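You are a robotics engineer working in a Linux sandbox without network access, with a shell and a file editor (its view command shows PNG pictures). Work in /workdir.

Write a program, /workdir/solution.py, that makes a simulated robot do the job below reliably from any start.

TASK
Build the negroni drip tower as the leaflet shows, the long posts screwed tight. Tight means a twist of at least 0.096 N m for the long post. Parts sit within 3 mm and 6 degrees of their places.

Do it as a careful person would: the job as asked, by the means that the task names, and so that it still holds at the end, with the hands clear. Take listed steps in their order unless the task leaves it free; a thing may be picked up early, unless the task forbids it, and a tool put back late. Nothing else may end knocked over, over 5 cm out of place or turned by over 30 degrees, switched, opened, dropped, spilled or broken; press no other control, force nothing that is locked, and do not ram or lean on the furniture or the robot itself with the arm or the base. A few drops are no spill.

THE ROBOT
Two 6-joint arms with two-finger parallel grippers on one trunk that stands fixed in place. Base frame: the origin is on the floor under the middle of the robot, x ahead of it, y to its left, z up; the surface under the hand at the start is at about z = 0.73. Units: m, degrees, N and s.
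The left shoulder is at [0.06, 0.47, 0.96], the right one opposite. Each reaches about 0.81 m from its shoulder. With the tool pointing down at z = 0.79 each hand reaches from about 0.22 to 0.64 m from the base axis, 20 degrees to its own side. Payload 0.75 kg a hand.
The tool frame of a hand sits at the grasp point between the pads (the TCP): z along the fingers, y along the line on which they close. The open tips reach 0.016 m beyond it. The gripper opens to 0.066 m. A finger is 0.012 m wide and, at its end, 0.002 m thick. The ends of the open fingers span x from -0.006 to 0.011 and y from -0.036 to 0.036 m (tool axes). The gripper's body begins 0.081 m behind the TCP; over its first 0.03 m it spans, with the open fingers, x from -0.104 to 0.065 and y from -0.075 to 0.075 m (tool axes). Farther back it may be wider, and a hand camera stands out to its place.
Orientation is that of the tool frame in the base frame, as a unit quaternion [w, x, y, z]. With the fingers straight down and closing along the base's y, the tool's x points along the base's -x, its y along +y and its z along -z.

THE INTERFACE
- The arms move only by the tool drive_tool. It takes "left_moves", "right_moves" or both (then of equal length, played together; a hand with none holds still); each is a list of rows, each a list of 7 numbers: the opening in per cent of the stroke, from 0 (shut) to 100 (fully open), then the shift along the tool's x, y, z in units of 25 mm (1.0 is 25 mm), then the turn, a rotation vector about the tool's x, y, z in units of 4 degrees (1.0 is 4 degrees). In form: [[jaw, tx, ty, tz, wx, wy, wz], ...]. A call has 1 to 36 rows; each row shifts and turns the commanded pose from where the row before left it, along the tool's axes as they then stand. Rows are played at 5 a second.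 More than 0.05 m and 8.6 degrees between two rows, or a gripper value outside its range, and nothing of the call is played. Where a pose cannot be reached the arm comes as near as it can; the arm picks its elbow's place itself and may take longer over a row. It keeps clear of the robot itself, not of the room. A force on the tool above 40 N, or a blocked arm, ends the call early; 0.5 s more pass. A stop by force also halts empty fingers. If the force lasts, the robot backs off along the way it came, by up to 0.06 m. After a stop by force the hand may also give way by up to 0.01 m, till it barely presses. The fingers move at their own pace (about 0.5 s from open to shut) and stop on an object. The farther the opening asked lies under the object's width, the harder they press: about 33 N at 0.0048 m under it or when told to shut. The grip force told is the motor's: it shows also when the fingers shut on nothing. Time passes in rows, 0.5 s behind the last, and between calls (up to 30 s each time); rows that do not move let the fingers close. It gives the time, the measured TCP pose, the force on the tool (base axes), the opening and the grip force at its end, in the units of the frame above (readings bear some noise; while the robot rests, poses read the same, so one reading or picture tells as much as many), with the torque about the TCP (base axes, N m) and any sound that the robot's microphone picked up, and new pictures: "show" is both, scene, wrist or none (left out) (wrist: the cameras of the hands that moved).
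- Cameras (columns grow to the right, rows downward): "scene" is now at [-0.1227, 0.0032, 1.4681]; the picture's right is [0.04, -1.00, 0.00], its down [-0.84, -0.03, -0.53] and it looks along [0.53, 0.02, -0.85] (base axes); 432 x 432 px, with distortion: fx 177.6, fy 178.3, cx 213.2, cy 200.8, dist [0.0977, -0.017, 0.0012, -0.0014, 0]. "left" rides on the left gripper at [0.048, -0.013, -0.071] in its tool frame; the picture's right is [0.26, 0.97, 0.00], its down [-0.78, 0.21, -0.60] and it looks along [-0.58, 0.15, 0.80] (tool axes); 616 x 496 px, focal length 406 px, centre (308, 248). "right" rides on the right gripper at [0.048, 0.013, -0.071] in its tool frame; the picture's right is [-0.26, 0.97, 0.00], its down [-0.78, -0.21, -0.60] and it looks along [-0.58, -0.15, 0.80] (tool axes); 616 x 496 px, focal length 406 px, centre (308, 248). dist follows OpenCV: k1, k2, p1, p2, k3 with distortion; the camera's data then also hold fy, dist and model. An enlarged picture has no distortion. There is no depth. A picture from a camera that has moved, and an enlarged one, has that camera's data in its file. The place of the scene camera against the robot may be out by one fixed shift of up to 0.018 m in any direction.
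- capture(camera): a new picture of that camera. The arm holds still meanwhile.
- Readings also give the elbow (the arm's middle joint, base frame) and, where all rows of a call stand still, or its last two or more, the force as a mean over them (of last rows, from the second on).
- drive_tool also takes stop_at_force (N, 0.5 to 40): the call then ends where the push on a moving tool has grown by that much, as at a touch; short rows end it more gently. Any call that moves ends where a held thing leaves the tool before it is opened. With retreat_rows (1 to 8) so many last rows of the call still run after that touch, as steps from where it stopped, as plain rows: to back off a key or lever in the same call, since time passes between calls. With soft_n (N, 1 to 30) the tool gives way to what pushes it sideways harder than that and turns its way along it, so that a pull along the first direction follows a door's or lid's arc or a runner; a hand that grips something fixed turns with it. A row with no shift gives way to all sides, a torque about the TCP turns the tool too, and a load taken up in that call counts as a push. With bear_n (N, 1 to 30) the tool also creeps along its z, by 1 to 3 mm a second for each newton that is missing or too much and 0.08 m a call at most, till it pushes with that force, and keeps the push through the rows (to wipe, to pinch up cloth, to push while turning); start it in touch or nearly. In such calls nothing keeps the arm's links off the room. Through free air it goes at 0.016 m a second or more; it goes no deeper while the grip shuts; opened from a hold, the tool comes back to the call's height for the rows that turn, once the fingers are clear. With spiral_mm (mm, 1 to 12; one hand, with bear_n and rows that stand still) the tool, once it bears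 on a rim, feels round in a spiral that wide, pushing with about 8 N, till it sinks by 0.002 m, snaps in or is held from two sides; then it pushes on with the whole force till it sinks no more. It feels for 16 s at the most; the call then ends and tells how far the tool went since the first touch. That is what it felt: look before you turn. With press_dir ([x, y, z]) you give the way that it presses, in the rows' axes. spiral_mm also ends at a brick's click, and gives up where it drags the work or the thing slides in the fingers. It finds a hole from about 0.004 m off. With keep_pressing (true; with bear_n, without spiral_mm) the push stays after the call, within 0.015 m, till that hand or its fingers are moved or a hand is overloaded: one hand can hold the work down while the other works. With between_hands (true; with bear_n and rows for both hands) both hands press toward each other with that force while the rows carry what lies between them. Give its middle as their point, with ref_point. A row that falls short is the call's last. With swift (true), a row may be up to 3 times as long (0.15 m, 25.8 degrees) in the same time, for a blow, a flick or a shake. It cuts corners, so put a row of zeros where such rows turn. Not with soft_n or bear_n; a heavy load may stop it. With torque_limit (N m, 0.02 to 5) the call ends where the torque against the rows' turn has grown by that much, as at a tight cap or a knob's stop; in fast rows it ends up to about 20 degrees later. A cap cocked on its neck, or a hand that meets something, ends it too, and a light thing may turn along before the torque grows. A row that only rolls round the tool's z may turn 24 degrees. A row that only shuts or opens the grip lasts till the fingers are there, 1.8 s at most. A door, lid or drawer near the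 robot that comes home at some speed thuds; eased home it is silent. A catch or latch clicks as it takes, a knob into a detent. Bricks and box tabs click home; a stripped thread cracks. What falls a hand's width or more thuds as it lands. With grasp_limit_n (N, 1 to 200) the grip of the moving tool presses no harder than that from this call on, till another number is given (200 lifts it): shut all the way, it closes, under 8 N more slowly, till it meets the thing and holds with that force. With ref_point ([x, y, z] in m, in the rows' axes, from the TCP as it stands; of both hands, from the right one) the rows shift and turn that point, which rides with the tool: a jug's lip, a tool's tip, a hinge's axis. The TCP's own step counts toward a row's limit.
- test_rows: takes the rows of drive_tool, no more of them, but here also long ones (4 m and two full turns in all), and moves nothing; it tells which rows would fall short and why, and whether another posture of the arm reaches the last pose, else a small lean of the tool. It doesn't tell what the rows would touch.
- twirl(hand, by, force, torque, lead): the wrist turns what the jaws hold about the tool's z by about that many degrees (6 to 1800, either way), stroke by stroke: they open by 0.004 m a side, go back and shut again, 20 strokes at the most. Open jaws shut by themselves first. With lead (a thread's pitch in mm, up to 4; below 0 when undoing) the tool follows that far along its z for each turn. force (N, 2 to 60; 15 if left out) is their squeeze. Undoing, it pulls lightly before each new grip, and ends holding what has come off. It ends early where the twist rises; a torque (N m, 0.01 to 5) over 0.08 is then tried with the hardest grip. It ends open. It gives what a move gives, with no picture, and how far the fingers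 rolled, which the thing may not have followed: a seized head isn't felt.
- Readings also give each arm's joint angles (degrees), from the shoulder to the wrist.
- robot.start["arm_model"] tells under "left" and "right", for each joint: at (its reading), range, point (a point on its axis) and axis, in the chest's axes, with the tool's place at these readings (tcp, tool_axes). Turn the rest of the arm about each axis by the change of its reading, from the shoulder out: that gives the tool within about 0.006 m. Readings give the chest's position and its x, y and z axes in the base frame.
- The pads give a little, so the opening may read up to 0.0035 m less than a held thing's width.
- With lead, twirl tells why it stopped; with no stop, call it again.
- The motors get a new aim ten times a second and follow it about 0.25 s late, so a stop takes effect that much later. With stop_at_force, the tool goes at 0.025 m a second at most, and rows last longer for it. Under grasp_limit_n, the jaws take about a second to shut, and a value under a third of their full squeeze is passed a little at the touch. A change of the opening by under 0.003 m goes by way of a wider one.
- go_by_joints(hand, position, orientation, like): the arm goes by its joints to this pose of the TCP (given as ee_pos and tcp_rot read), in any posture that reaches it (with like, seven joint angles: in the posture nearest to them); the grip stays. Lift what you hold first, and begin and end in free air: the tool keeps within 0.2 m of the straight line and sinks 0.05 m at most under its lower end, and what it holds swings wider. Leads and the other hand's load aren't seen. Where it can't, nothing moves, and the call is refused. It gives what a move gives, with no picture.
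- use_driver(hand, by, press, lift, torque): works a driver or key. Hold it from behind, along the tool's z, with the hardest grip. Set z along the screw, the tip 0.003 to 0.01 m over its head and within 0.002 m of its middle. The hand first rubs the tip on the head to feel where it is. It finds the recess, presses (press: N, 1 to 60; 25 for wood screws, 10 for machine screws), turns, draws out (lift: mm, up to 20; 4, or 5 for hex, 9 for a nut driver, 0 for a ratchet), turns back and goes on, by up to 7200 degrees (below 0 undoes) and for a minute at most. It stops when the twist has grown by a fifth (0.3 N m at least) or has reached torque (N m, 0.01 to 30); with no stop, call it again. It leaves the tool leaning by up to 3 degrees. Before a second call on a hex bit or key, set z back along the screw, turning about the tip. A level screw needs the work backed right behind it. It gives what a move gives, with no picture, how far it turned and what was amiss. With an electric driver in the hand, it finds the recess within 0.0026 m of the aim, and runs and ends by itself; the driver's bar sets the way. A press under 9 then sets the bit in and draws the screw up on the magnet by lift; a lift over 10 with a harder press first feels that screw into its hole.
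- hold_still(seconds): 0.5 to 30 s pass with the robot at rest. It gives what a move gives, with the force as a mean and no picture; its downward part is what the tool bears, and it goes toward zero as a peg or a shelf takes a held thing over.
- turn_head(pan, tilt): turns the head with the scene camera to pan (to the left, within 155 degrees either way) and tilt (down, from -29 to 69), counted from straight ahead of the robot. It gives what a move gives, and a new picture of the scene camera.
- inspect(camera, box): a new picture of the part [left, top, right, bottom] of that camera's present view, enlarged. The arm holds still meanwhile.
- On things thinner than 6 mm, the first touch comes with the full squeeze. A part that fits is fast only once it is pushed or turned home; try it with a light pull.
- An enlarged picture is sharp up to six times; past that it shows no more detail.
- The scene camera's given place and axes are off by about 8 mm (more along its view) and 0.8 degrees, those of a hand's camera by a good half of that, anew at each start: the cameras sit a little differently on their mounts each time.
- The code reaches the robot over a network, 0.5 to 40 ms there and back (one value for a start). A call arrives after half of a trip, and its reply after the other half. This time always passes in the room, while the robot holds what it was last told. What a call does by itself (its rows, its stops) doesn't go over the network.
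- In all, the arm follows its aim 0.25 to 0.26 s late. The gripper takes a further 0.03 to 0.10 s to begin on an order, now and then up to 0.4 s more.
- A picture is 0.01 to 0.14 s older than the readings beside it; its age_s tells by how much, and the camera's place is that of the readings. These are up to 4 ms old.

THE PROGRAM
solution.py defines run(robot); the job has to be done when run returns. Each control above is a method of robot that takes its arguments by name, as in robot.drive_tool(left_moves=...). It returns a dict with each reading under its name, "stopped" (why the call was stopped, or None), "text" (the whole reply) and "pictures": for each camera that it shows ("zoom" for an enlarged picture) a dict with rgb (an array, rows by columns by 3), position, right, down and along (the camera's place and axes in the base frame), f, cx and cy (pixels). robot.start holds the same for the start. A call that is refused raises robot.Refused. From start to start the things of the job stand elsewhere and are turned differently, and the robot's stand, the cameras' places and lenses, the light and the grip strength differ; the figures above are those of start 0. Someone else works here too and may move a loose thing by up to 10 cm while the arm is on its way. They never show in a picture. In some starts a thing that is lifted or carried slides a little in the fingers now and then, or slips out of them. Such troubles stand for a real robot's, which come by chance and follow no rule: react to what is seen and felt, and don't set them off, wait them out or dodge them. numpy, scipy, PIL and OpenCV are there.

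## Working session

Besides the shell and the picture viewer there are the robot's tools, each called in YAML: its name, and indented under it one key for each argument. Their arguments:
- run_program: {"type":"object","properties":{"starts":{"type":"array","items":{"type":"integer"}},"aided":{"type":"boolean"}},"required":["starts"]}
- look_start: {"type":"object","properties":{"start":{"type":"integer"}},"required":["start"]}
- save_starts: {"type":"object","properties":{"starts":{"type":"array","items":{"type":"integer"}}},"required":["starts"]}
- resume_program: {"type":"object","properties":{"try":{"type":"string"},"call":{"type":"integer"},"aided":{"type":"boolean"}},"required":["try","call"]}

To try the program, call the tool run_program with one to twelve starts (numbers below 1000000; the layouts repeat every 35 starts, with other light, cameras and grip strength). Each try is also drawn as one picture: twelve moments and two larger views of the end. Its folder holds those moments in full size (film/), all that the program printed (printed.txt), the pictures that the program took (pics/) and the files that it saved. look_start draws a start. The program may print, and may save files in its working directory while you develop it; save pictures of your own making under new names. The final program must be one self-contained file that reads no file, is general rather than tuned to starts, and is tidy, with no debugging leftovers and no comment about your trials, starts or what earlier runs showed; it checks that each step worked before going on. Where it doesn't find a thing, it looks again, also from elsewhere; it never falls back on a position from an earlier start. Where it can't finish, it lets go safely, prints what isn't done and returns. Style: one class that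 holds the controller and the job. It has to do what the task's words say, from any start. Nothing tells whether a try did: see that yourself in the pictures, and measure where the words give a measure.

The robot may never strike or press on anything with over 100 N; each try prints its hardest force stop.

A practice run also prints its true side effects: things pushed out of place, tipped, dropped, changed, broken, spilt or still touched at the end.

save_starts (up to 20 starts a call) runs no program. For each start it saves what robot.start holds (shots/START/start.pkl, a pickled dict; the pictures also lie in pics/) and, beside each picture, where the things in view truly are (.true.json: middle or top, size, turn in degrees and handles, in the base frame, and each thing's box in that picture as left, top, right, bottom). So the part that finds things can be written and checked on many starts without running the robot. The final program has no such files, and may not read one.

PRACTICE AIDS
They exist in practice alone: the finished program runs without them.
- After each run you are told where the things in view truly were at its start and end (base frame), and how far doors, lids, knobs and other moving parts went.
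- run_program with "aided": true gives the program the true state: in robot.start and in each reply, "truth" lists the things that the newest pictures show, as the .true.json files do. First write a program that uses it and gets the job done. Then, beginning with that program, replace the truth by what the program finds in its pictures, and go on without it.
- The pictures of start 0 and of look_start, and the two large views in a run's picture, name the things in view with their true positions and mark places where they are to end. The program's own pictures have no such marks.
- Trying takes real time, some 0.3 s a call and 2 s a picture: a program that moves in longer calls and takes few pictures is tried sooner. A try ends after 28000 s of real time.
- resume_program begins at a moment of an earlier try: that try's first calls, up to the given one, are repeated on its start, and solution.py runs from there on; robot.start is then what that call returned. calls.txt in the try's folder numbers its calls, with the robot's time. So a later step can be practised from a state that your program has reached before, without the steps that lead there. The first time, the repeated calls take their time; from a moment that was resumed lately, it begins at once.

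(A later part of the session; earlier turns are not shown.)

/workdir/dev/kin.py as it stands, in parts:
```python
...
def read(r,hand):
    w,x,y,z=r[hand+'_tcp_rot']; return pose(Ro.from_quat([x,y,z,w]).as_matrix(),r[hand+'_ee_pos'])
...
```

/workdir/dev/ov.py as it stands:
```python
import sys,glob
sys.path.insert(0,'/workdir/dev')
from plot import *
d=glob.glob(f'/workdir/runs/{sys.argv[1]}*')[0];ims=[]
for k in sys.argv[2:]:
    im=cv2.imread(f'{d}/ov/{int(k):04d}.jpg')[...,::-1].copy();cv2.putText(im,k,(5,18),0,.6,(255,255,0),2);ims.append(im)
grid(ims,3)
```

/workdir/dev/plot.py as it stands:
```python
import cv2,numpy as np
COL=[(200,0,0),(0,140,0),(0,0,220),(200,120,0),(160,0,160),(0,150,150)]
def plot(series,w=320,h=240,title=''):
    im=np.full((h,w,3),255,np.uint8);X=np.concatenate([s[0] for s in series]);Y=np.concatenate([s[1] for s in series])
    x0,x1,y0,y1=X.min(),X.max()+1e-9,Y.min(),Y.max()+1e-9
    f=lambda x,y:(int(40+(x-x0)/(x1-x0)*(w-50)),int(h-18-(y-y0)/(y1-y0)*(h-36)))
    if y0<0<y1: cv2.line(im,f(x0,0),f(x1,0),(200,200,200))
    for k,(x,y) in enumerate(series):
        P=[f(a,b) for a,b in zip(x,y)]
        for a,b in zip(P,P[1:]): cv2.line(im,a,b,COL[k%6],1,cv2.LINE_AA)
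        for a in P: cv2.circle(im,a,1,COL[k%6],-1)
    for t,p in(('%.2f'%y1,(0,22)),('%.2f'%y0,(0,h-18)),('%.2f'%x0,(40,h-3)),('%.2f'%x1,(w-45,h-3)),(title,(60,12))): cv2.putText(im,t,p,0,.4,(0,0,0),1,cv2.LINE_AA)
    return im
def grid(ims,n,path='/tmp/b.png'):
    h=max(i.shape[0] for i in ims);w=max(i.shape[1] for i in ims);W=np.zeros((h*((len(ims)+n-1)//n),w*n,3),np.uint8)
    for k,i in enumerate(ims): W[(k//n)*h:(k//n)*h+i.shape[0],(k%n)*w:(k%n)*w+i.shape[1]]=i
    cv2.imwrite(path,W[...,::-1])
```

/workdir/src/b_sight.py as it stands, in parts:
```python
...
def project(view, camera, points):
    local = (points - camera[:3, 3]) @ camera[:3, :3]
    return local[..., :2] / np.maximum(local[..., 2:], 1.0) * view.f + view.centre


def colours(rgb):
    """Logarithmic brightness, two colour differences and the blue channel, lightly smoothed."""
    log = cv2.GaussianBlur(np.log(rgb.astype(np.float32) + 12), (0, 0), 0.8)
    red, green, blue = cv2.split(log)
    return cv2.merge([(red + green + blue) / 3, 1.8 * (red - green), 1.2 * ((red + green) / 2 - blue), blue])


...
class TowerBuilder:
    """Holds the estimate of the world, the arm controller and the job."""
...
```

run_program:
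  starts: [11,12,13,14,15,16,17,18,19]
  aided: true

```text
start 11: the program ran to its end; ended at 18 s after 15 calls; force stops 0; side effects: none; picture: runs/017_start11/film.png
truly, at the start (base frame, m): tower base middle [0.527, 0.058, 0.743], turned 56.0 degrees; short post middle [0.618, 0.294, 0.801], turned -79.0 degrees; finial middle [0.379, -0.244, 0.743], turned 35.0 degrees; short post middle [0.63, 0.235, 0.801], turned -79.0 degrees; finial middle [0.436, -0.127, 0.743], turned -96.0 degrees; dark shelf middle [0.404, 0.358, 0.749], turned -98.0 degrees; pale shelf middle [0.503, 0.344, 0.749], turned -98.0 degrees; flask middle [0.318, 0.087, 0.763], turned -51.0 degrees; copper funnel middle [0.312, 0.01, 0.746], turned -31.0 degrees; infusion chamber middle [0.303, -0.36, 0.758], turned -89.0 degrees; peel basket middle [0.365, -0.125, 0.748], turned 107.0 degrees; drip spreader middle [0.346, -0.006, 0.737], turned -3.0 degrees; drip valve middle [0.338, -0.425, 0.751], turned -167.0 degrees; reservoir middle [0.558, -0.389, 0.773], turned -163.0 degrees; reservoir lid middle [0.294, -0.278, 0.743], turned -148.0 degrees; long post middle [0.595, 0.412, 0.815], turned 101.0 degrees
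truly, at the end (base frame, m): tower base middle [0.527, 0.058, 0.743], turned 56.0 degrees; short post middle [0.618, 0.294, 0.801], turned -79.0 degrees; short post middle [0.63, 0.235, 0.801], turned -79.0 degrees; dark shelf middle [0.404, 0.358, 0.749], turned -98.0 degrees; pale shelf middle [0.503, 0.344, 0.749], turned -98.0 degrees; flask middle [0.318, 0.087, 0.763], turned -51.0 degrees; copper funnel middle [0.312, 0.01, 0.746], turned -31.0 degrees; infusion chamber middle [0.303, -0.36, 0.758], turned -89.0 degrees; peel basket middle [0.365, -0.125, 0.748], turned 107.0 degrees; drip spreader middle [0.346, -0.006, 0.737], turned -3.0 degrees; drip valve middle [0.338, -0.425, 0.751], turned -167.0 degrees; reservoir middle [0.558, -0.389, 0.773], turned -163.0 degrees; reservoir lid middle [0.294, -0.278, 0.743], turned -148.0 degrees; long post middle [0.595, 0.412, 0.815], turned 101.0 degrees; long post middle [0.607, 0.353, 0.815], turned 101.0 degrees; valve block middle [0.43, -0.33, 0.744], turned -90.0 degrees

start 12: the program ran to its end; ended at 21 s after 17 calls; force stops 0; side effects: none; picture: runs/017_start12/film.png
truly, at the start (base frame, m): tower base middle [0.52, -0.079, 0.743], turned -175.0 degrees; short post middle [0.598, 0.187, 0.801], turned -98.0 degrees; finial middle [0.351, 0.063, 0.743], turned 173.0 degrees; short post middle [0.59, 0.127, 0.801], turned -98.0 degrees; finial middle [0.301, -0.005, 0.743], turned -100.0 degrees; dark shelf middle [0.369, 0.293, 0.749], turned -96.0 degrees; pale shelf middle [0.468, 0.283, 0.749], turned -96.0 degrees; flask middle [0.407, -0.205, 0.763], turned 1.0 degrees; copper funnel middle [0.313, -0.057, 0.746], turned 93.0 degrees; infusion chamber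 middle [0.629, -0.244, 0.758], turned 94.0 degrees; peel basket middle [0.454, 0.135, 0.748], turned 23.0 degrees; drip spreader middle [0.316, -0.258, 0.737], turned -18.0 degrees; drip valve middle [0.447, -0.274, 0.751], turned -101.0 degrees; reservoir middle [0.452, -0.468, 0.76], turned 103.0 degrees; reservoir lid middle [0.335, -0.335, 0.743], turned 174.0 degrees; long post middle [0.614, 0.306, 0.815], turned 82.0 degrees
truly, at the end (base frame, m): tower base middle [0.52, -0.079, 0.743], turned -175.0 degrees; short post middle [0.598, 0.187, 0.801], turned -98.0 degrees; finial middle [0.351, 0.063, 0.743], turned 173.0 degrees; short post middle [0.59, 0.127, 0.801], turned -98.0 degrees; finial middle [0.301, -0.005, 0.743], turned -100.0 degrees; dark shelf middle [0.369, 0.293, 0.749], turned -96.0 degrees; pale shelf middle [0.468, 0.283, 0.749], turned -96.0 degrees; flask middle [0.407, -0.205, 0.763], turned 1.0 degrees; copper funnel middle [0.313, -0.057, 0.746], turned 93.0 degrees; infusion chamber middle [0.629, -0.244, 0.758], turned 94.0 degrees; peel basket middle [0.454, 0.135, 0.748], turned 23.0 degrees; drip spreader middle [0.316, -0.258, 0.737], turned -18.0 degrees; drip valve middle [0.447, -0.274, 0.751], turned -101.0 degrees; reservoir middle [0.452, -0.468, 0.76], turned 103.0 degrees; reservoir lid middle [0.335, -0.335, 0.743], turned 174.0 degrees; long post middle [0.614, 0.306, 0.815], turned 82.0 degrees

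start 13: the program ran to its end; ended at 18 s after 16 calls; force stops 0; side effects: none; picture: runs/017_start13/film.png
truly, at the start (base frame, m): tower base middle [0.519, 0.08, 0.743], turned 7.0 degrees; short post middle [0.679, 0.268, 0.801], turned -66.0 degrees; finial middle [0.364, -0.021, 0.743], turned 75.0 degrees; short post middle [0.703, 0.213, 0.801], turned -66.0 degrees; finial middle [0.468, -0.208, 0.743], turned 135.0 degrees; dark shelf middle [0.424, 0.269, 0.749], turned -76.0 degrees; pale shelf middle [0.521, 0.294, 0.749], turned -76.0 degrees; flask middle [0.405, -0.126, 0.763], turned 25.0 degrees; copper funnel middle [0.53, -0.095, 0.746], turned 71.0 degrees; infusion chamber middle [0.648, -0.397, 0.758], turned -165.0 degrees; peel basket middle [0.354, -0.399, 0.748], turned -110.0 degrees; drip spreader middle [0.288, -0.169, 0.737], turned -86.0 degrees; drip valve middle [0.439, -0.048, 0.751], turned 39.0 degrees; reservoir middle [0.313, -0.303, 0.76], turned 41.0 degrees; reservoir lid middle [0.285, -0.045, 0.743], turned 3.0 degrees; long post middle [0.631, 0.378, 0.815], turned 114.0 degrees
truly, at the end (base frame, m): tower base middle [0.519, 0.08, 0.743], turned 7.0 degrees; short post middle [0.679, 0.268, 0.801], turned -66.0 degrees; finial middle [0.364, -0.021, 0.743], turned 75.0 degrees; short post middle [0.703, 0.213, 0.801], turned -66.0 degrees; dark shelf middle [0.424, 0.269, 0.749], turned -76.0 degrees; pale shelf middle [0.521, 0.294, 0.749], turned -76.0 degrees; flask middle [0.405, -0.126, 0.763], turned 25.0 degrees; copper funnel middle [0.53, -0.095, 0.746], turned 71.0 degrees; infusion chamber middle [0.648, -0.397, 0.758], turned -165.0 degrees; peel basket middle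 [0.354, -0.399, 0.748], turned -110.0 degrees; drip spreader middle [0.288, -0.169, 0.737], turned -86.0 degrees; drip valve middle [0.439, -0.048, 0.751], turned 39.0 degrees; reservoir middle [0.313, -0.303, 0.76], turned 41.0 degrees; reservoir lid middle [0.285, -0.045, 0.743], turned 3.0 degrees; long post middle [0.631, 0.378, 0.815], turned 114.0 degrees; long post middle [0.655, 0.323, 0.815], turned 114.0 degrees

start 14: the program ran to its end; ended at 20 s after 16 calls; force stops 0; side effects: none; picture: runs/017_start14/film.png
truly, at the start (base frame, m): tower base middle [0.344, 0.125, 0.743], turned -179.0 degrees; short post middle [0.614, 0.278, 0.801], turned -124.0 degrees; finial middle [0.39, 0.031, 0.743], turned 133.0 degrees; short post middle [0.58, 0.229, 0.801], turned -124.0 degrees; finial middle [0.374, -0.011, 0.743], turned -132.0 degrees; dark shelf middle [0.359, 0.419, 0.749], turned -118.0 degrees; pale shelf middle [0.447, 0.372, 0.749], turned -118.0 degrees; flask middle [0.398, -0.151, 0.763], turned 43.0 degrees; copper funnel middle [0.603, 0.082, 0.746], turned 159.0 degrees; infusion chamber middle [0.461, -0.013, 0.758], turned -36.0 degrees; peel basket middle [0.298, -0.229, 0.748], turned 166.0 degrees; drip spreader middle [0.278, -0.085, 0.737], turned -57.0 degrees; drip valve middle [0.395, -0.356, 0.751], turned -123.0 degrees; reservoir middle [0.599, -0.287, 0.756], turned 83.0 degrees; reservoir lid middle [0.284, -0.003, 0.743], turned -75.0 degrees; long post middle [0.682, 0.377, 0.815], turned 56.0 degrees
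truly, at the end (base frame, m): tower base middle [0.344, 0.125, 0.743], turned -179.0 degrees; short post middle [0.614, 0.278, 0.801], turned -124.0 degrees; finial middle [0.39, 0.031, 0.743], turned 133.0 degrees; short post middle [0.58, 0.229, 0.801], turned -124.0 degrees; finial middle [0.374, -0.011, 0.743], turned -132.0 degrees; dark shelf middle [0.359, 0.419, 0.749], turned -118.0 degrees; pale shelf middle [0.447, 0.372, 0.749], turned -118.0 degrees; flask middle [0.398, -0.151, 0.763], turned 43.0 degrees; copper funnel middle [0.603, 0.082, 0.746], turned 159.0 degrees; infusion chamber middle [0.461, -0.013, 0.758], turned -36.0 degrees; peel basket middle [0.298, -0.229, 0.748], turned 166.0 degrees; drip spreader middle [0.278, -0.085, 0.737], turned -57.0 degrees; drip valve middle [0.395, -0.356, 0.751], turned -123.0 degrees; reservoir middle [0.599, -0.287, 0.756], turned 83.0 degrees; reservoir lid middle [0.284, -0.003, 0.743], turned -75.0 degrees; long post middle [0.682, 0.377, 0.815], turned 56.0 degrees

start 15: the program ran to its end; ended at 17 s after 15 calls; force stops 0; side effects: none; picture: runs/017_start15/film.png
truly, at the start (base frame, m): tower base middle [0.386, 0.028, 0.743], turned -94.0 degrees; short post middle [0.538, 0.265, 0.801], turned -67.0 degrees; finial middle [0.535, -0.055, 0.743], turned -104.0 degrees; short post middle [0.561, 0.21, 0.801], turned -67.0 degrees; finial middle [0.284, 0.085, 0.743], turned -76.0 degrees; dark shelf middle [0.243, 0.248, 0.749], turned -87.0 degrees; pale shelf middle [0.343, 0.254, 0.749], turned -87.0 degrees; flask middle [0.614, -0.018, 0.763], turned 167.0 degrees; copper funnel middle [0.554, -0.346, 0.746], turned 54.0 degrees; infusion chamber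 middle [0.547, -0.142, 0.758], turned -179.0 degrees; peel basket middle [0.344, -0.198, 0.748], turned -79.0 degrees; drip spreader middle [0.274, -0.118, 0.737], turned 17.0 degrees; drip valve middle [0.276, -0.39, 0.751], turned -120.0 degrees; reservoir middle [0.425, -0.446, 0.755], turned -13.0 degrees; reservoir lid middle [0.256, -0.286, 0.743], turned 4.0 degrees; long post middle [0.49, 0.375, 0.815], turned 113.0 degrees
truly, at the end (base frame, m): tower base middle [0.386, 0.028, 0.743], turned -94.0 degrees; short post middle [0.538, 0.265, 0.801], turned -67.0 degrees; finial middle [0.535, -0.055, 0.743], turned -104.0 degrees; short post middle [0.561, 0.21, 0.801], turned -67.0 degrees; finial middle [0.284, 0.085, 0.743], turned -76.0 degrees; dark shelf middle [0.243, 0.248, 0.749], turned -87.0 degrees; pale shelf middle [0.343, 0.254, 0.749], turned -87.0 degrees; flask middle [0.614, -0.018, 0.763], turned 167.0 degrees; copper funnel middle [0.554, -0.346, 0.746], turned 54.0 degrees; infusion chamber middle [0.547, -0.142, 0.758], turned -179.0 degrees; peel basket middle [0.344, -0.198, 0.748], turned -79.0 degrees; drip spreader middle [0.274, -0.118, 0.737], turned 17.0 degrees; drip valve middle [0.276, -0.39, 0.751], turned -120.0 degrees; reservoir middle [0.425, -0.446, 0.755], turned -13.0 degrees; reservoir lid middle [0.256, -0.286, 0.743], turned 4.0 degrees; long post middle [0.49, 0.375, 0.815], turned 113.0 degrees

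start 16: the program ran to its end; ended at 17 s after 16 calls; force stops 0; side effects: none; picture: runs/017_start16/film.png
truly, at the start (base frame, m): tower base middle [0.503, 0.031, 0.743], turned -24.0 degrees; short post middle [0.691, 0.265, 0.801], turned -60.0 degrees; finial middle [0.359, 0.039, 0.743], turned -14.0 degrees; short post middle [0.721, 0.213, 0.801], turned -60.0 degrees; finial middle [0.437, 0.212, 0.743], turned 163.0 degrees; dark shelf middle [0.331, 0.381, 0.749], turned -108.0 degrees; pale shelf middle [0.426, 0.35, 0.749], turned -108.0 degrees; flask middle [0.387, -0.118, 0.763], turned 93.0 degrees; copper funnel middle [0.607, -0.166, 0.746], turned 13.0 degrees; infusion chamber middle [0.445, -0.219, 0.758], turned 177.0 degrees; peel basket middle [0.289, -0.209, 0.748], turned 95.0 degrees; drip spreader middle [0.378, -0.22, 0.737], turned 178.0 degrees; drip valve middle [0.32, -0.397, 0.751], turned -155.0 degrees; reservoir middle [0.604, -0.345, 0.755], turned -105.0 degrees; reservoir lid middle [0.476, -0.421, 0.743], turned 27.0 degrees; long post middle [0.632, 0.369, 0.815], turned 120.0 degrees
truly, at the end (base frame, m): tower base middle [0.503, 0.031, 0.743], turned -24.0 degrees; short post middle [0.691, 0.265, 0.801], turned -60.0 degrees; finial middle [0.359, 0.039, 0.743], turned -14.0 degrees; short post middle [0.721, 0.213, 0.801], turned -60.0 degrees; finial middle [0.437, 0.212, 0.743], turned 163.0 degrees; dark shelf middle [0.331, 0.381, 0.749], turned -108.0 degrees; pale shelf middle [0.426, 0.35, 0.749], turned -108.0 degrees; flask middle [0.387, -0.118, 0.763], turned 93.0 degrees; copper funnel middle [0.607, -0.166, 0.746], turned 13.0 degrees; infusion chamber middle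 [0.445, -0.219, 0.758], turned 177.0 degrees; peel basket middle [0.289, -0.209, 0.748], turned 95.0 degrees; drip spreader middle [0.378, -0.22, 0.737], turned 178.0 degrees; drip valve middle [0.32, -0.397, 0.751], turned -155.0 degrees; reservoir middle [0.604, -0.345, 0.755], turned -105.0 degrees; reservoir lid middle [0.476, -0.421, 0.743], turned 27.0 degrees; long post middle [0.632, 0.369, 0.815], turned 120.0 degrees

start 17: the program ran to its end; ended at 20 s after 16 calls; force stops 0; side effects: none; picture: runs/017_start17/film.png
truly, at the start (base frame, m): tower base middle [0.486, 0.064, 0.743], turned -91.0 degrees; short post middle [0.644, 0.213, 0.801], turned -93.0 degrees; finial middle [0.426, -0.158, 0.743], turned 117.0 degrees; short post middle [0.64, 0.153, 0.801], turned -93.0 degrees; finial middle [0.418, -0.075, 0.743], turned -3.0 degrees; dark shelf middle [0.337, 0.304, 0.749], turned -78.0 degrees; pale shelf middle [0.435, 0.324, 0.749], turned -78.0 degrees; flask middle [0.28, 0.112, 0.763], turned -169.0 degrees; copper funnel middle [0.601, -0.382, 0.746], turned 39.0 degrees; infusion chamber middle [0.562, -0.208, 0.765], turned -96.0 degrees; peel basket middle [0.61, 0.037, 0.748], turned -99.0 degrees; drip spreader middle [0.303, -0.25, 0.737], turned -94.0 degrees; drip valve middle [0.288, -0.362, 0.751], turned -80.0 degrees; reservoir middle [0.334, -0.18, 0.76], turned -88.0 degrees; reservoir lid middle [0.482, -0.44, 0.743], turned -172.0 degrees; long post middle [0.651, 0.332, 0.815], turned 87.0 degrees
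truly, at the end (base frame, m): tower base middle [0.486, 0.064, 0.743], turned -91.0 degrees; short post middle [0.644, 0.213, 0.801], turned -93.0 degrees; finial middle [0.426, -0.158, 0.743], turned 117.0 degrees; short post middle [0.64, 0.153, 0.801], turned -93.0 degrees; finial middle [0.418, -0.075, 0.743], turned -3.0 degrees; dark shelf middle [0.337, 0.304, 0.749], turned -78.0 degrees; pale shelf middle [0.435, 0.324, 0.749], turned -78.0 degrees; flask middle [0.28, 0.112, 0.763], turned -169.0 degrees; copper funnel middle [0.601, -0.382, 0.746], turned 39.0 degrees; infusion chamber middle [0.562, -0.208, 0.765], turned -96.0 degrees; peel basket middle [0.61, 0.037, 0.748], turned -99.0 degrees; drip spreader middle [0.303, -0.25, 0.737], turned -94.0 degrees; drip valve middle [0.288, -0.362, 0.751], turned -80.0 degrees; reservoir middle [0.334, -0.18, 0.76], turned -88.0 degrees; reservoir lid middle [0.482, -0.44, 0.743], turned -172.0 degrees; long post middle [0.651, 0.332, 0.815], turned 87.0 degrees

start 18: the program ran to its end; ended at 18 s after 16 calls; force stops 0; side effects: none; picture: runs/017_start18/film.png
truly, at the start (base frame, m): tower base middle [0.625, 0.085, 0.743], turned 0.0 degrees; short post middle [0.586, 0.303, 0.801], turned -97.0 degrees; finial middle [0.533, -0.048, 0.743], turned -26.0 degrees; short post middle [0.579, 0.243, 0.801], turned -97.0 degrees; finial middle [0.303, -0.012, 0.743], turned -21.0 degrees; dark shelf middle [0.373, 0.315, 0.749], turned -99.0 degrees; pale shelf middle [0.472, 0.299, 0.749], turned -99.0 degrees; flask middle [0.426, -0.47, 0.763], turned 174.0 degrees; copper funnel middle [0.509, -0.414, 0.746], turned -38.0 degrees; infusion chamber middle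 [0.603, -0.264, 0.758], turned -9.0 degrees; peel basket middle [0.405, -0.231, 0.748], turned 145.0 degrees; drip spreader middle [0.434, 0.011, 0.737], turned -87.0 degrees; drip valve middle [0.343, -0.302, 0.751], turned 159.0 degrees; reservoir middle [0.577, -0.393, 0.76], turned -6.0 degrees; reservoir lid middle [0.335, -0.389, 0.743], turned -21.0 degrees; long post middle [0.6, 0.422, 0.815], turned 83.0 degrees
truly, at the end (base frame, m): tower base middle [0.625, 0.085, 0.743], turned 0.0 degrees; short post middle [0.586, 0.303, 0.801], turned -97.0 degrees; short post middle [0.579, 0.243, 0.801], turned -97.0 degrees; finial middle [0.303, -0.012, 0.743], turned -21.0 degrees; dark shelf middle [0.373, 0.315, 0.749], turned -99.0 degrees; pale shelf middle [0.472, 0.299, 0.749], turned -99.0 degrees; flask middle [0.426, -0.47, 0.763], turned 174.0 degrees; copper funnel middle [0.509, -0.414, 0.746], turned -38.0 degrees; infusion chamber middle [0.603, -0.264, 0.758], turned -9.0 degrees; peel basket middle [0.405, -0.231, 0.748], turned 145.0 degrees; drip spreader middle [0.434, 0.011, 0.737], turned -87.0 degrees; drip valve middle [0.343, -0.302, 0.751], turned 159.0 degrees; reservoir middle [0.577, -0.393, 0.76], turned -6.0 degrees; reservoir lid middle [0.335, -0.389, 0.743], turned -21.0 degrees; long post middle [0.6, 0.422, 0.815], turned 83.0 degrees; long post middle [0.593, 0.362, 0.815], turned 83.0 degrees

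start 19: the program ran to its end; ended at 17 s after 15 calls; force stops 0; side effects: none; picture: runs/017_start19/film.png
truly, at the start (base frame, m): tower base middle [0.516, -0.022, 0.743], turned 148.0 degrees; short post middle [0.646, 0.202, 0.801], turned -114.0 degrees; finial middle [0.353, 0.018, 0.743], turned -105.0 degrees; short post middle [0.622, 0.147, 0.801], turned -114.0 degrees; finial middle [0.31, 0.003, 0.743], turned -61.0 degrees; dark shelf middle [0.356, 0.246, 0.749], turned -91.0 degrees; pale shelf middle [0.456, 0.245, 0.749], turned -91.0 degrees; flask middle [0.339, 0.1, 0.763], turned -24.0 degrees; copper funnel middle [0.348, -0.369, 0.746], turned 93.0 degrees; infusion chamber middle [0.439, -0.297, 0.758], turned -35.0 degrees; peel basket middle [0.328, -0.09, 0.748], turned 49.0 degrees; drip spreader middle [0.289, -0.207, 0.737], turned -10.0 degrees; drip valve middle [0.49, -0.456, 0.751], turned 35.0 degrees; reservoir middle [0.636, -0.39, 0.757], turned 90.0 degrees; reservoir lid middle [0.452, -0.186, 0.743], turned -113.0 degrees; long post middle [0.695, 0.311, 0.815], turned 66.0 degrees
truly, at the end (base frame, m): tower base middle [0.516, -0.022, 0.743], turned 148.0 degrees; short post middle [0.646, 0.202, 0.801], turned -114.0 degrees; finial middle [0.353, 0.018, 0.743], turned -105.0 degrees; short post middle [0.622, 0.147, 0.801], turned -114.0 degrees; finial middle [0.31, 0.003, 0.743], turned -61.0 degrees; dark shelf middle [0.356, 0.246, 0.749], turned -91.0 degrees; pale shelf middle [0.456, 0.245, 0.749], turned -91.0 degrees; flask middle [0.339, 0.1, 0.763], turned -24.0 degrees; copper funnel middle [0.348, -0.369, 0.746], turned 93.0 degrees; infusion chamber middle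 [0.439, -0.297, 0.758], turned -35.0 degrees; peel basket middle [0.328, -0.09, 0.748], turned 49.0 degrees; drip spreader middle [0.289, -0.207, 0.737], turned -10.0 degrees; drip valve middle [0.49, -0.456, 0.751], turned 35.0 degrees; reservoir middle [0.636, -0.39, 0.757], turned 90.0 degrees; reservoir lid middle [0.452, -0.186, 0.743], turned -113.0 degrees; long post middle [0.695, 0.311, 0.815], turned 66.0 degrees
```

```bash
cd /workdir && mkdir -p pano && for k in $(seq 0 19); do d=$(ls -d runs/01[567]_start$k); cp $d/pano.pkl pano/$k.pkl; cp $d/pano.png pano/$k.png; done
cat > dev/sheet.py <<'E'
import sys,cv2,numpy as np
sys.path.insert(0,'/workdir/dev')
from plot import grid
ims=[]
for k in sys.argv[1:]:
    im=cv2.imread(f'/workdir/pano/{k}.png')[...,::-1];im=cv2.resize(im[:,150:1550],None,fx=.68,fy=.68,interpolation=cv2.INTER_AREA);cv2.putText(im,k,(5,22),0,.8,(255,255,0),2);ims.append(im)
grid(ims,2)
E
python3 dev/sheet.py 0 1 2 4 5 6 7 8 && cp /tmp/b.png /tmp/b1.png && python3 dev/sheet.py 9 10 11 12 13 14 15 16
```

```text
(no output)
```

View /tmp/b1.png

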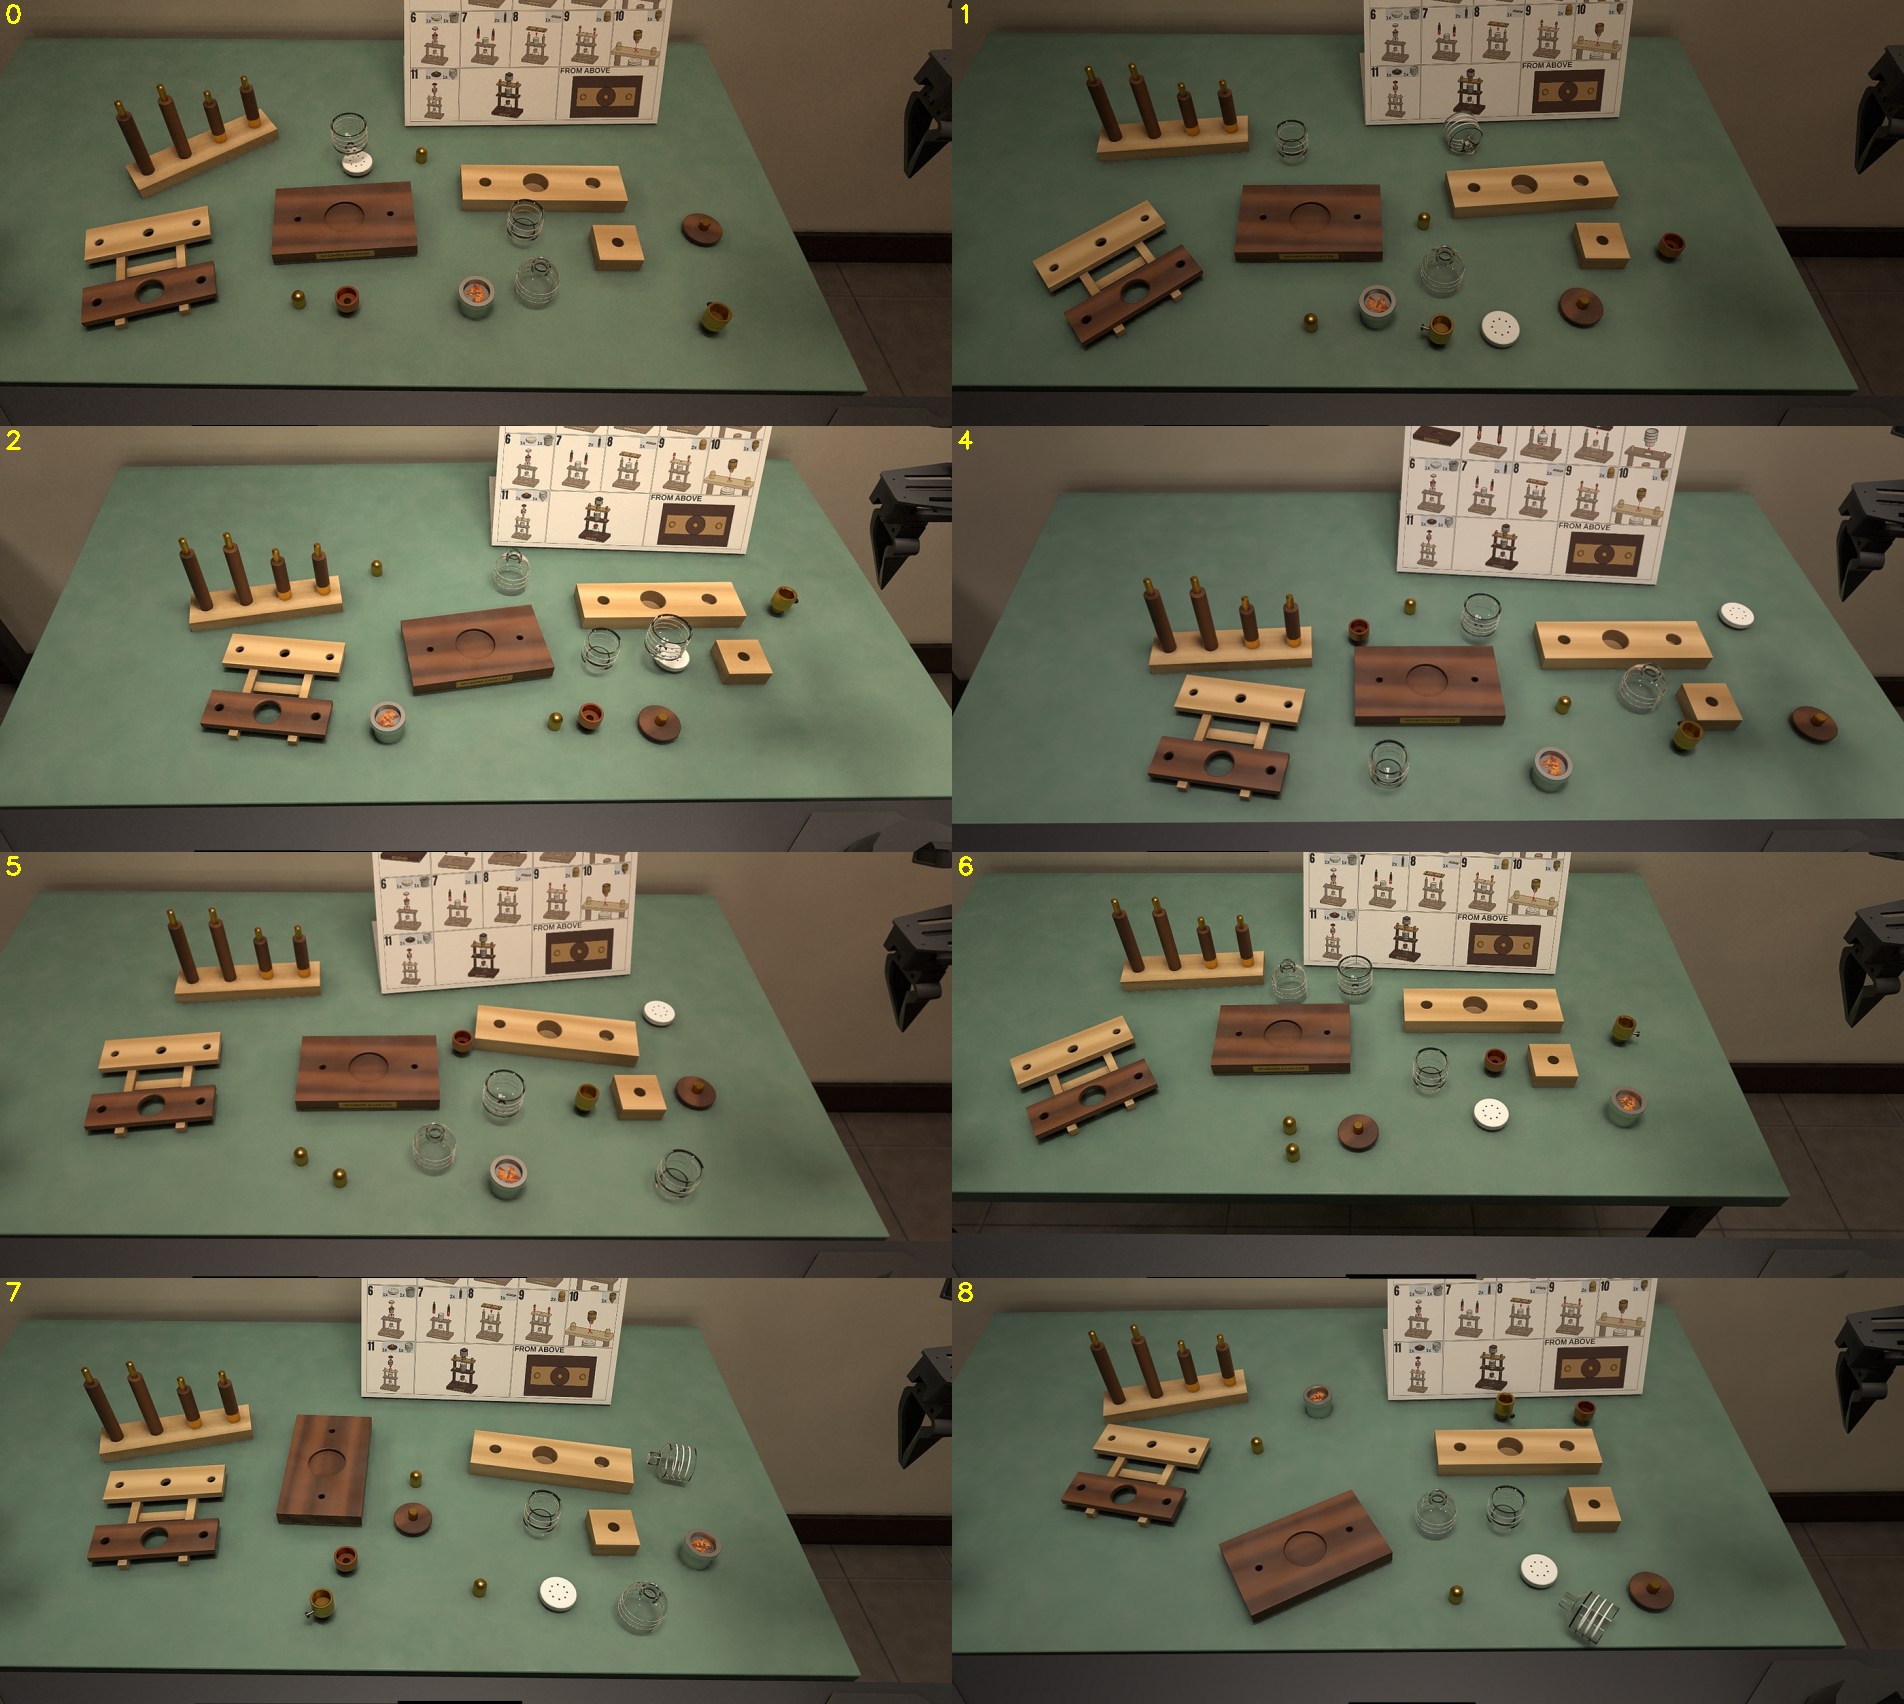

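View /tmp/b.png

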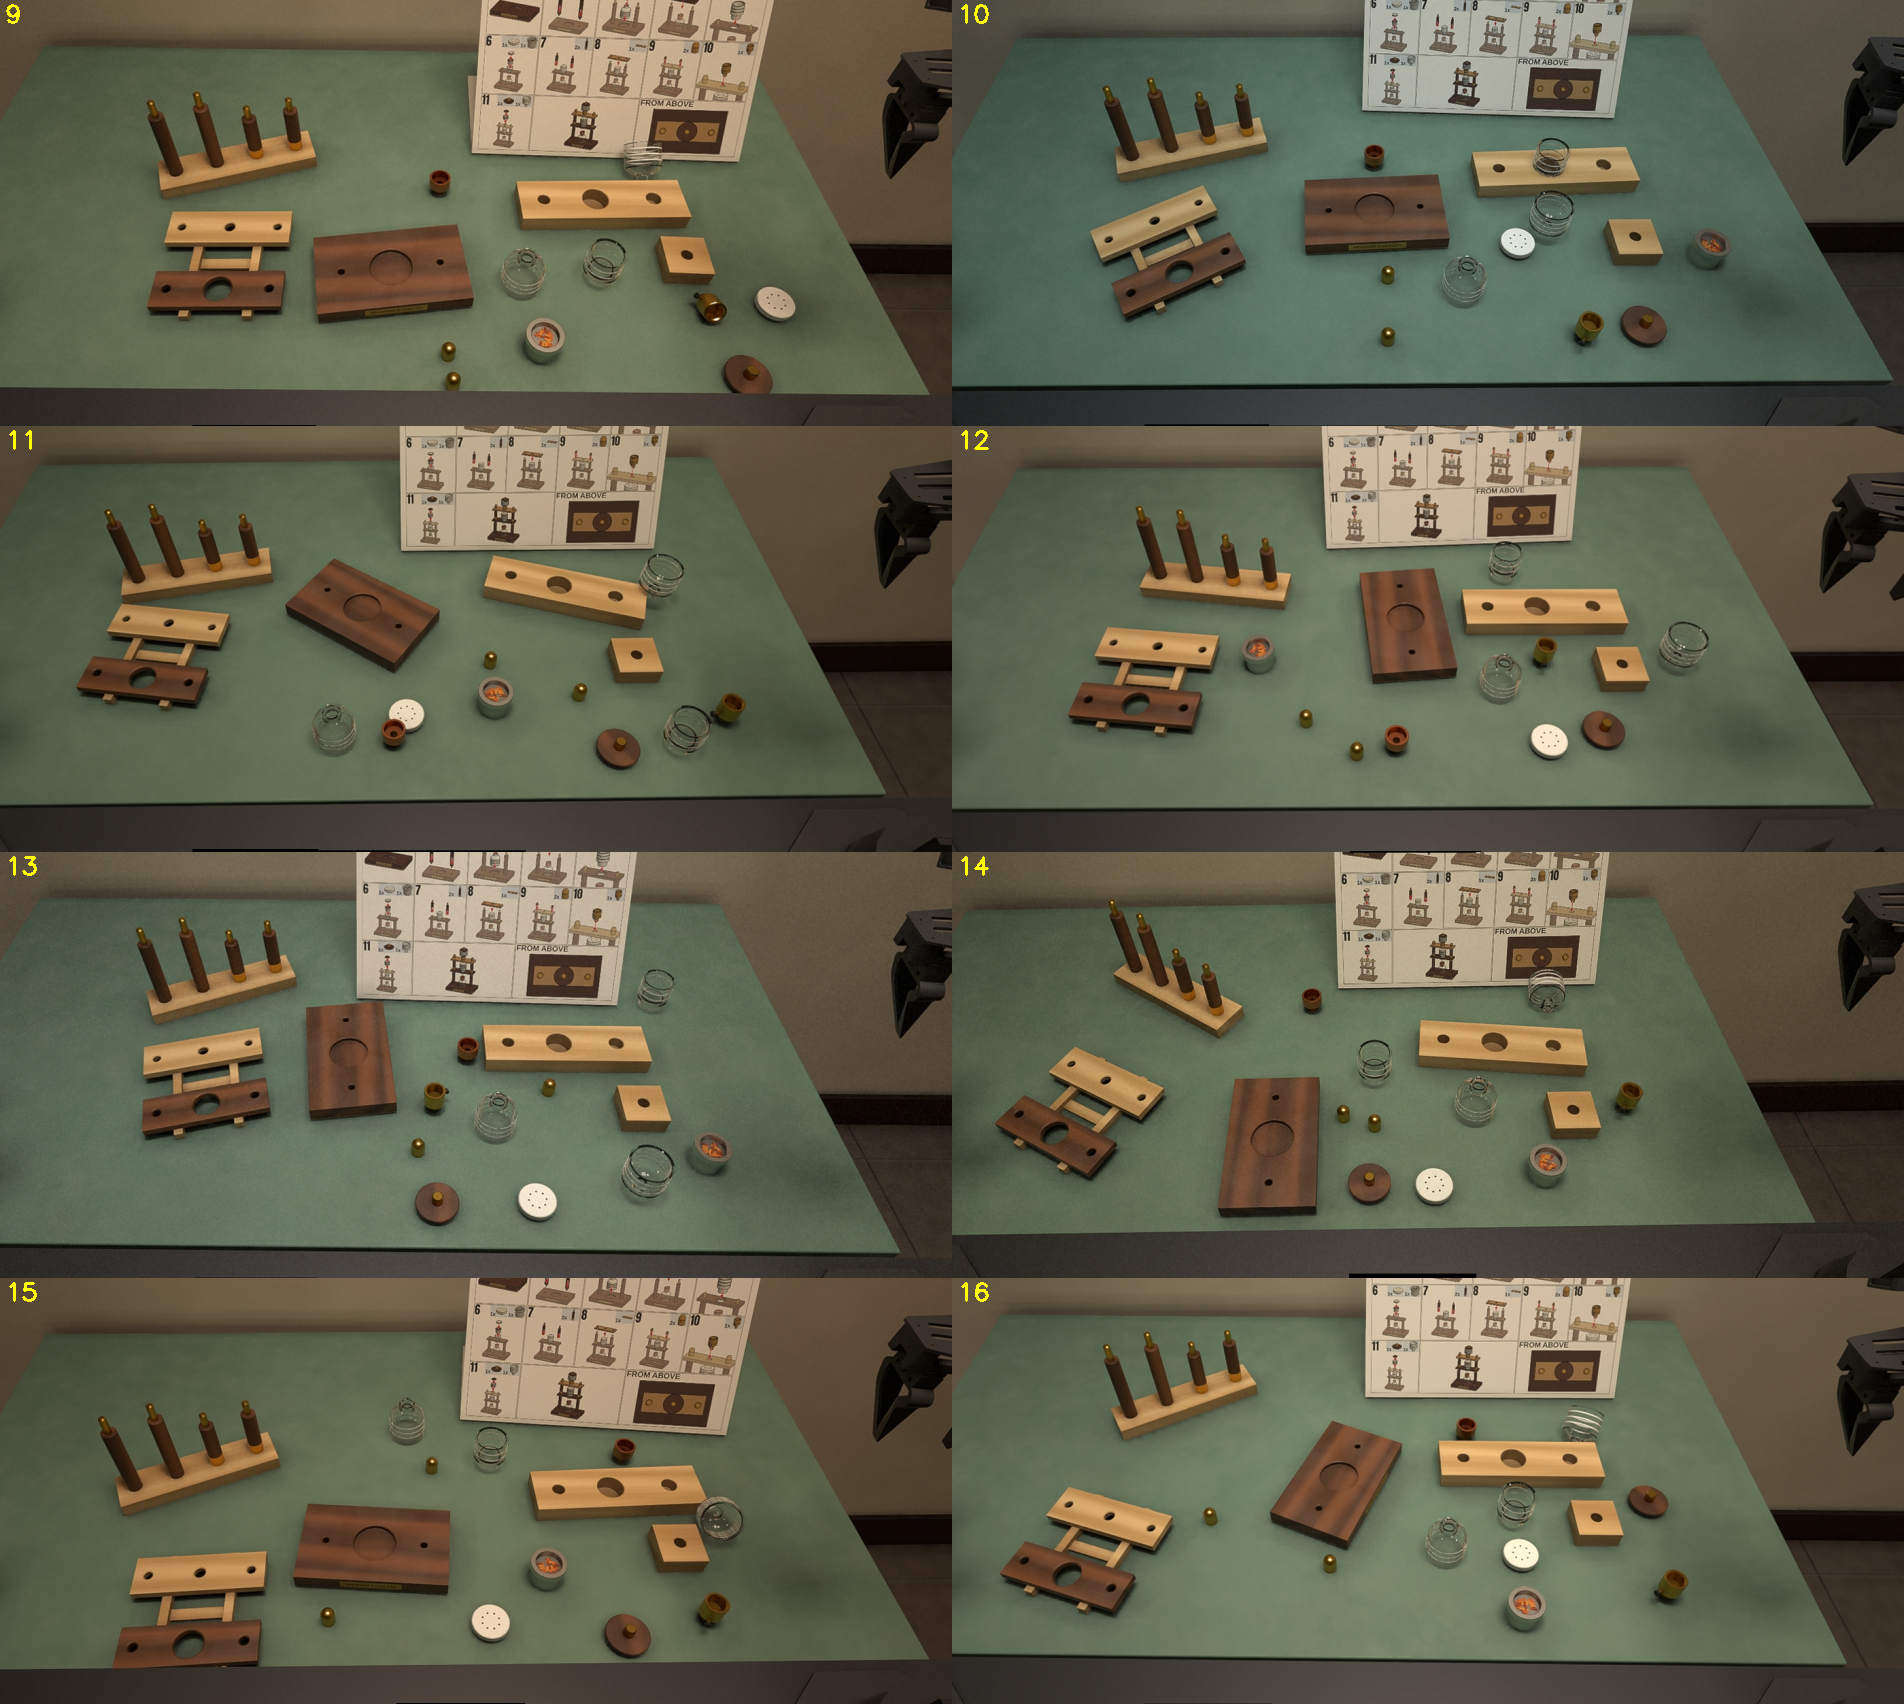

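```bash
cd /workdir && cat > dev/pl.py <<'E'
import sys;sys.path.insert(0,'/workdir/dev')
exec(open('/workdir/dev/lib.py').read())
import types;sys.modules['types'].SimpleNamespace=Record
class R0:
    def __init__(s,k): s.start=pickle.load(open(f'/workdir/shots/{k}/start.pkl','rb'))
def load(k):
    v,given,t0,t1,q=pickle.load(open(f'/workdir/pano/{k}.pkl','rb'));b=TowerBuilder(R0(k));b.scene.given=given;v.image=colours(v.rgb)
    for h,a in b.arms.items(): a.q=q[h];a.gap=66
    tr={(t['name'],round(t['centre'][0],2),round(t['centre'][1],2)):t for t in [*t0,*t1.values()]}
    return b,v,list(tr.values())
E
cat > /tmp/t.py <<'E'
exec(open('/workdir/dev/pl.py').read())
ims=[]
for kind,ks in (('flask',(0,2,6,15,19,9)),('infusion chamber',(0,10,12,13,17,18)),('reservoir',(0,1,3,6,7,8,9,11,14,15,16,19,18,10,13,2,4,17))):
  for k in ks:
    b,v,tr=load(k);t=[t for t in tr if t['name']==kind][0];u=project(v,b.scene.given,1000*np.array(t['centre'])).astype(int)
    c=cv2.resize(np.pad(v.rgb,((99,99),(0,0),(0,0)))[u[1]+99-55:u[1]+99+55,u[0]-55:u[0]+55],None,fx=2.6,fy=2.6,interpolation=cv2.INTER_CUBIC);cv2.putText(c,f"{k} T{t['tilt']} z{t['foot_top_z'][0]*1e3:.0f}",(3,14),0,.5,(255,255,0),1);ims.append(c)
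grid(ims,6)
E
python3 /tmp/t.py
```

```text
(no output)
```

View /tmp/b.png

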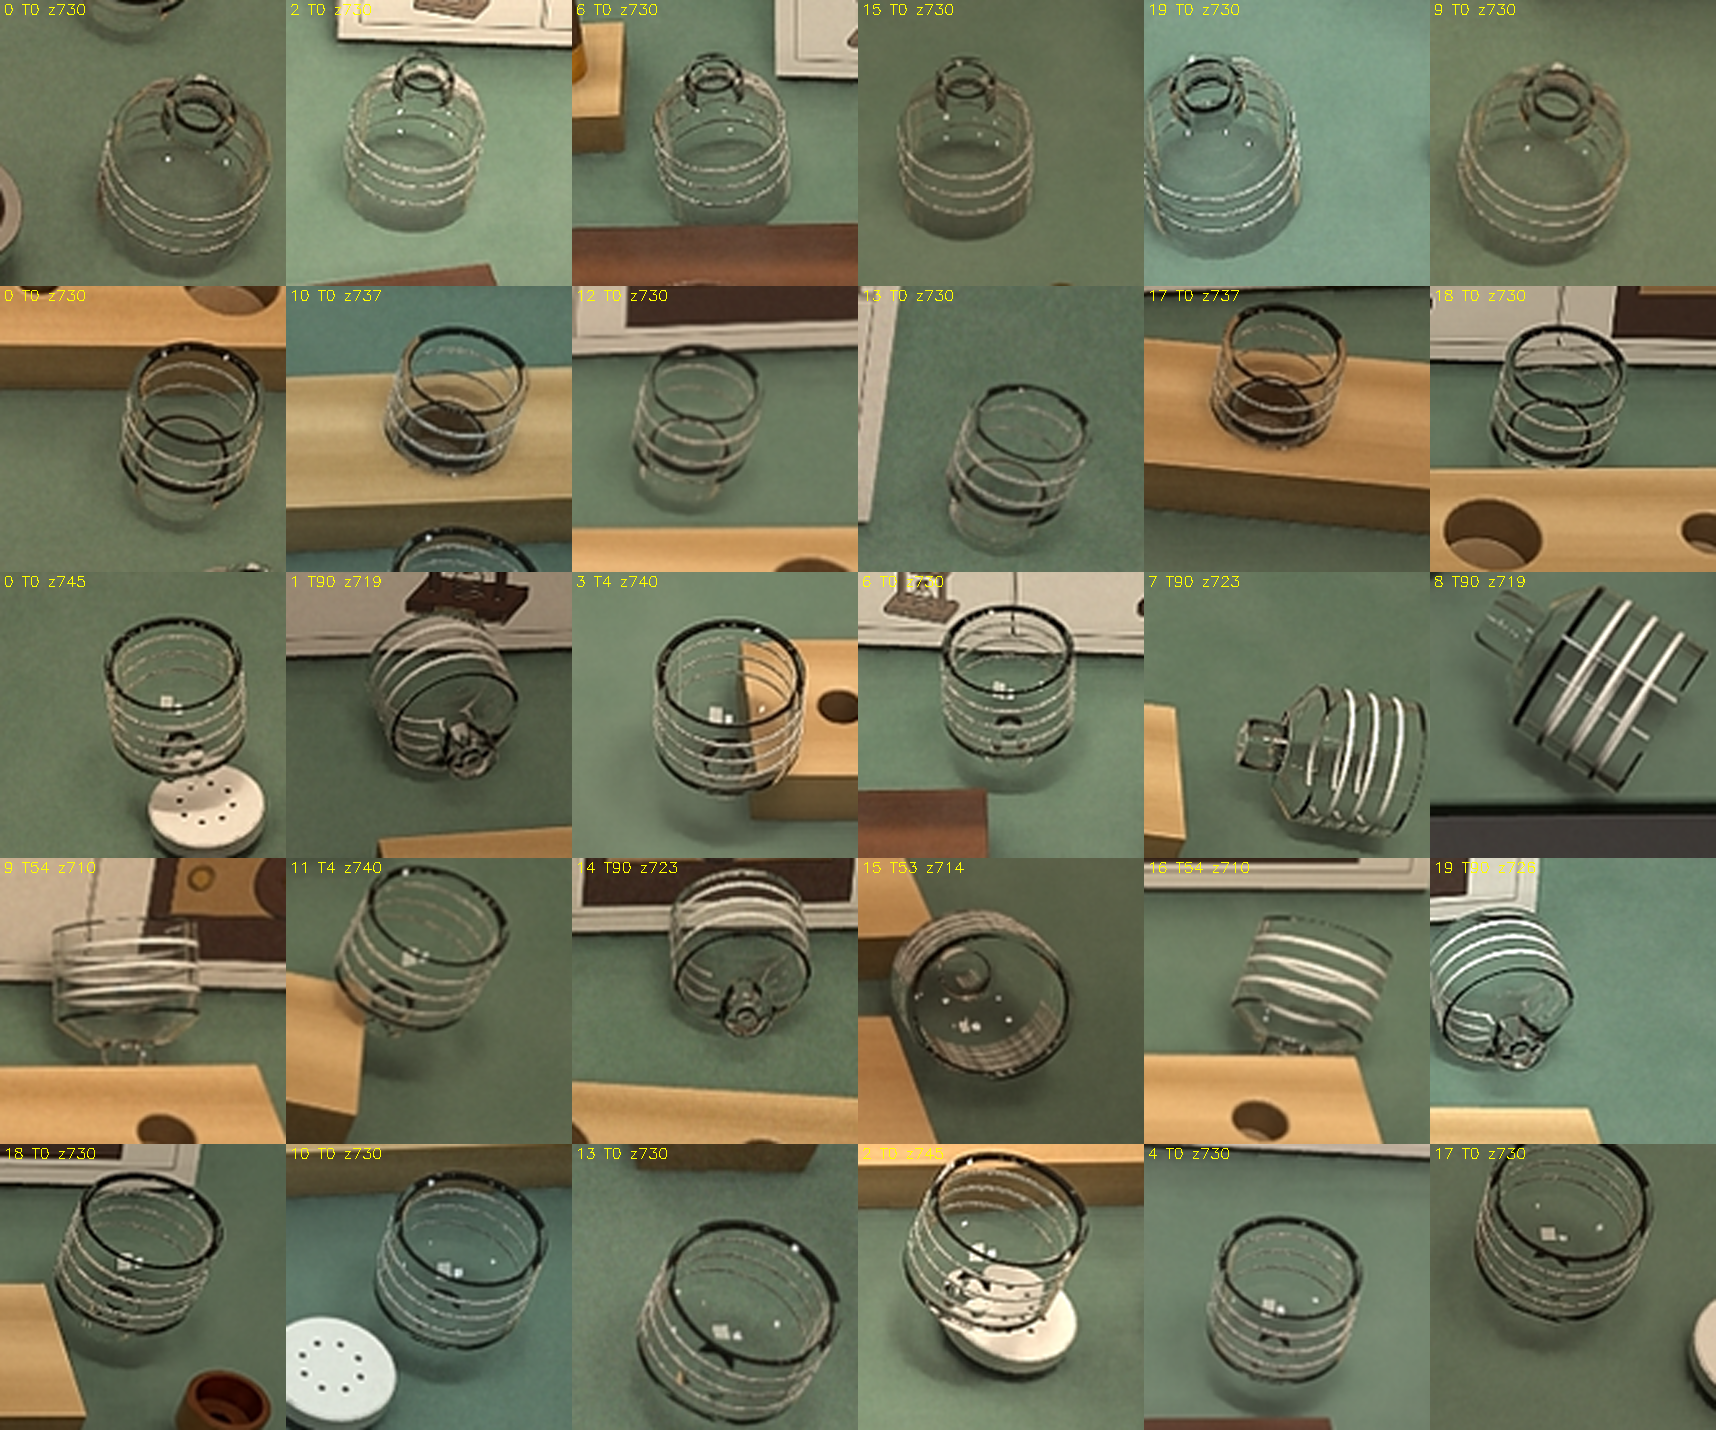

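```bash
cd /workdir && df -h . | tail -1; ls runs/014_start0/pics | grep png | tr '\n' ' '; python3 dev/ov.py 013 371 379 443 450 453 479 && cp /tmp/b.png /tmp/b1.png && python3 dev/ov.py 014 497 505 513 547 595 597
```

```text
/dev/vda        252G  2.1G   80G   3% /
548_zoom.png 553_left.png 561_left.png 564_left.png 570_left.png 572_left.png 580_left.png 583_left.png 585_left.png 592_left.png 595_left.png 603_left.png 605_left.png 607_left.png 613_left.png 616_left.png 622_left.png 625_left.png 633_left.png 636_left.png 644_left.png 646_left.png 652_left.png 654_left.png 656_left.png 662_left.png 665_left.png 675_left.png 679_left.png 685_left.png 688_left.png 690_left.png 697_left.png 698_scene.png 699_zoom.png 
```

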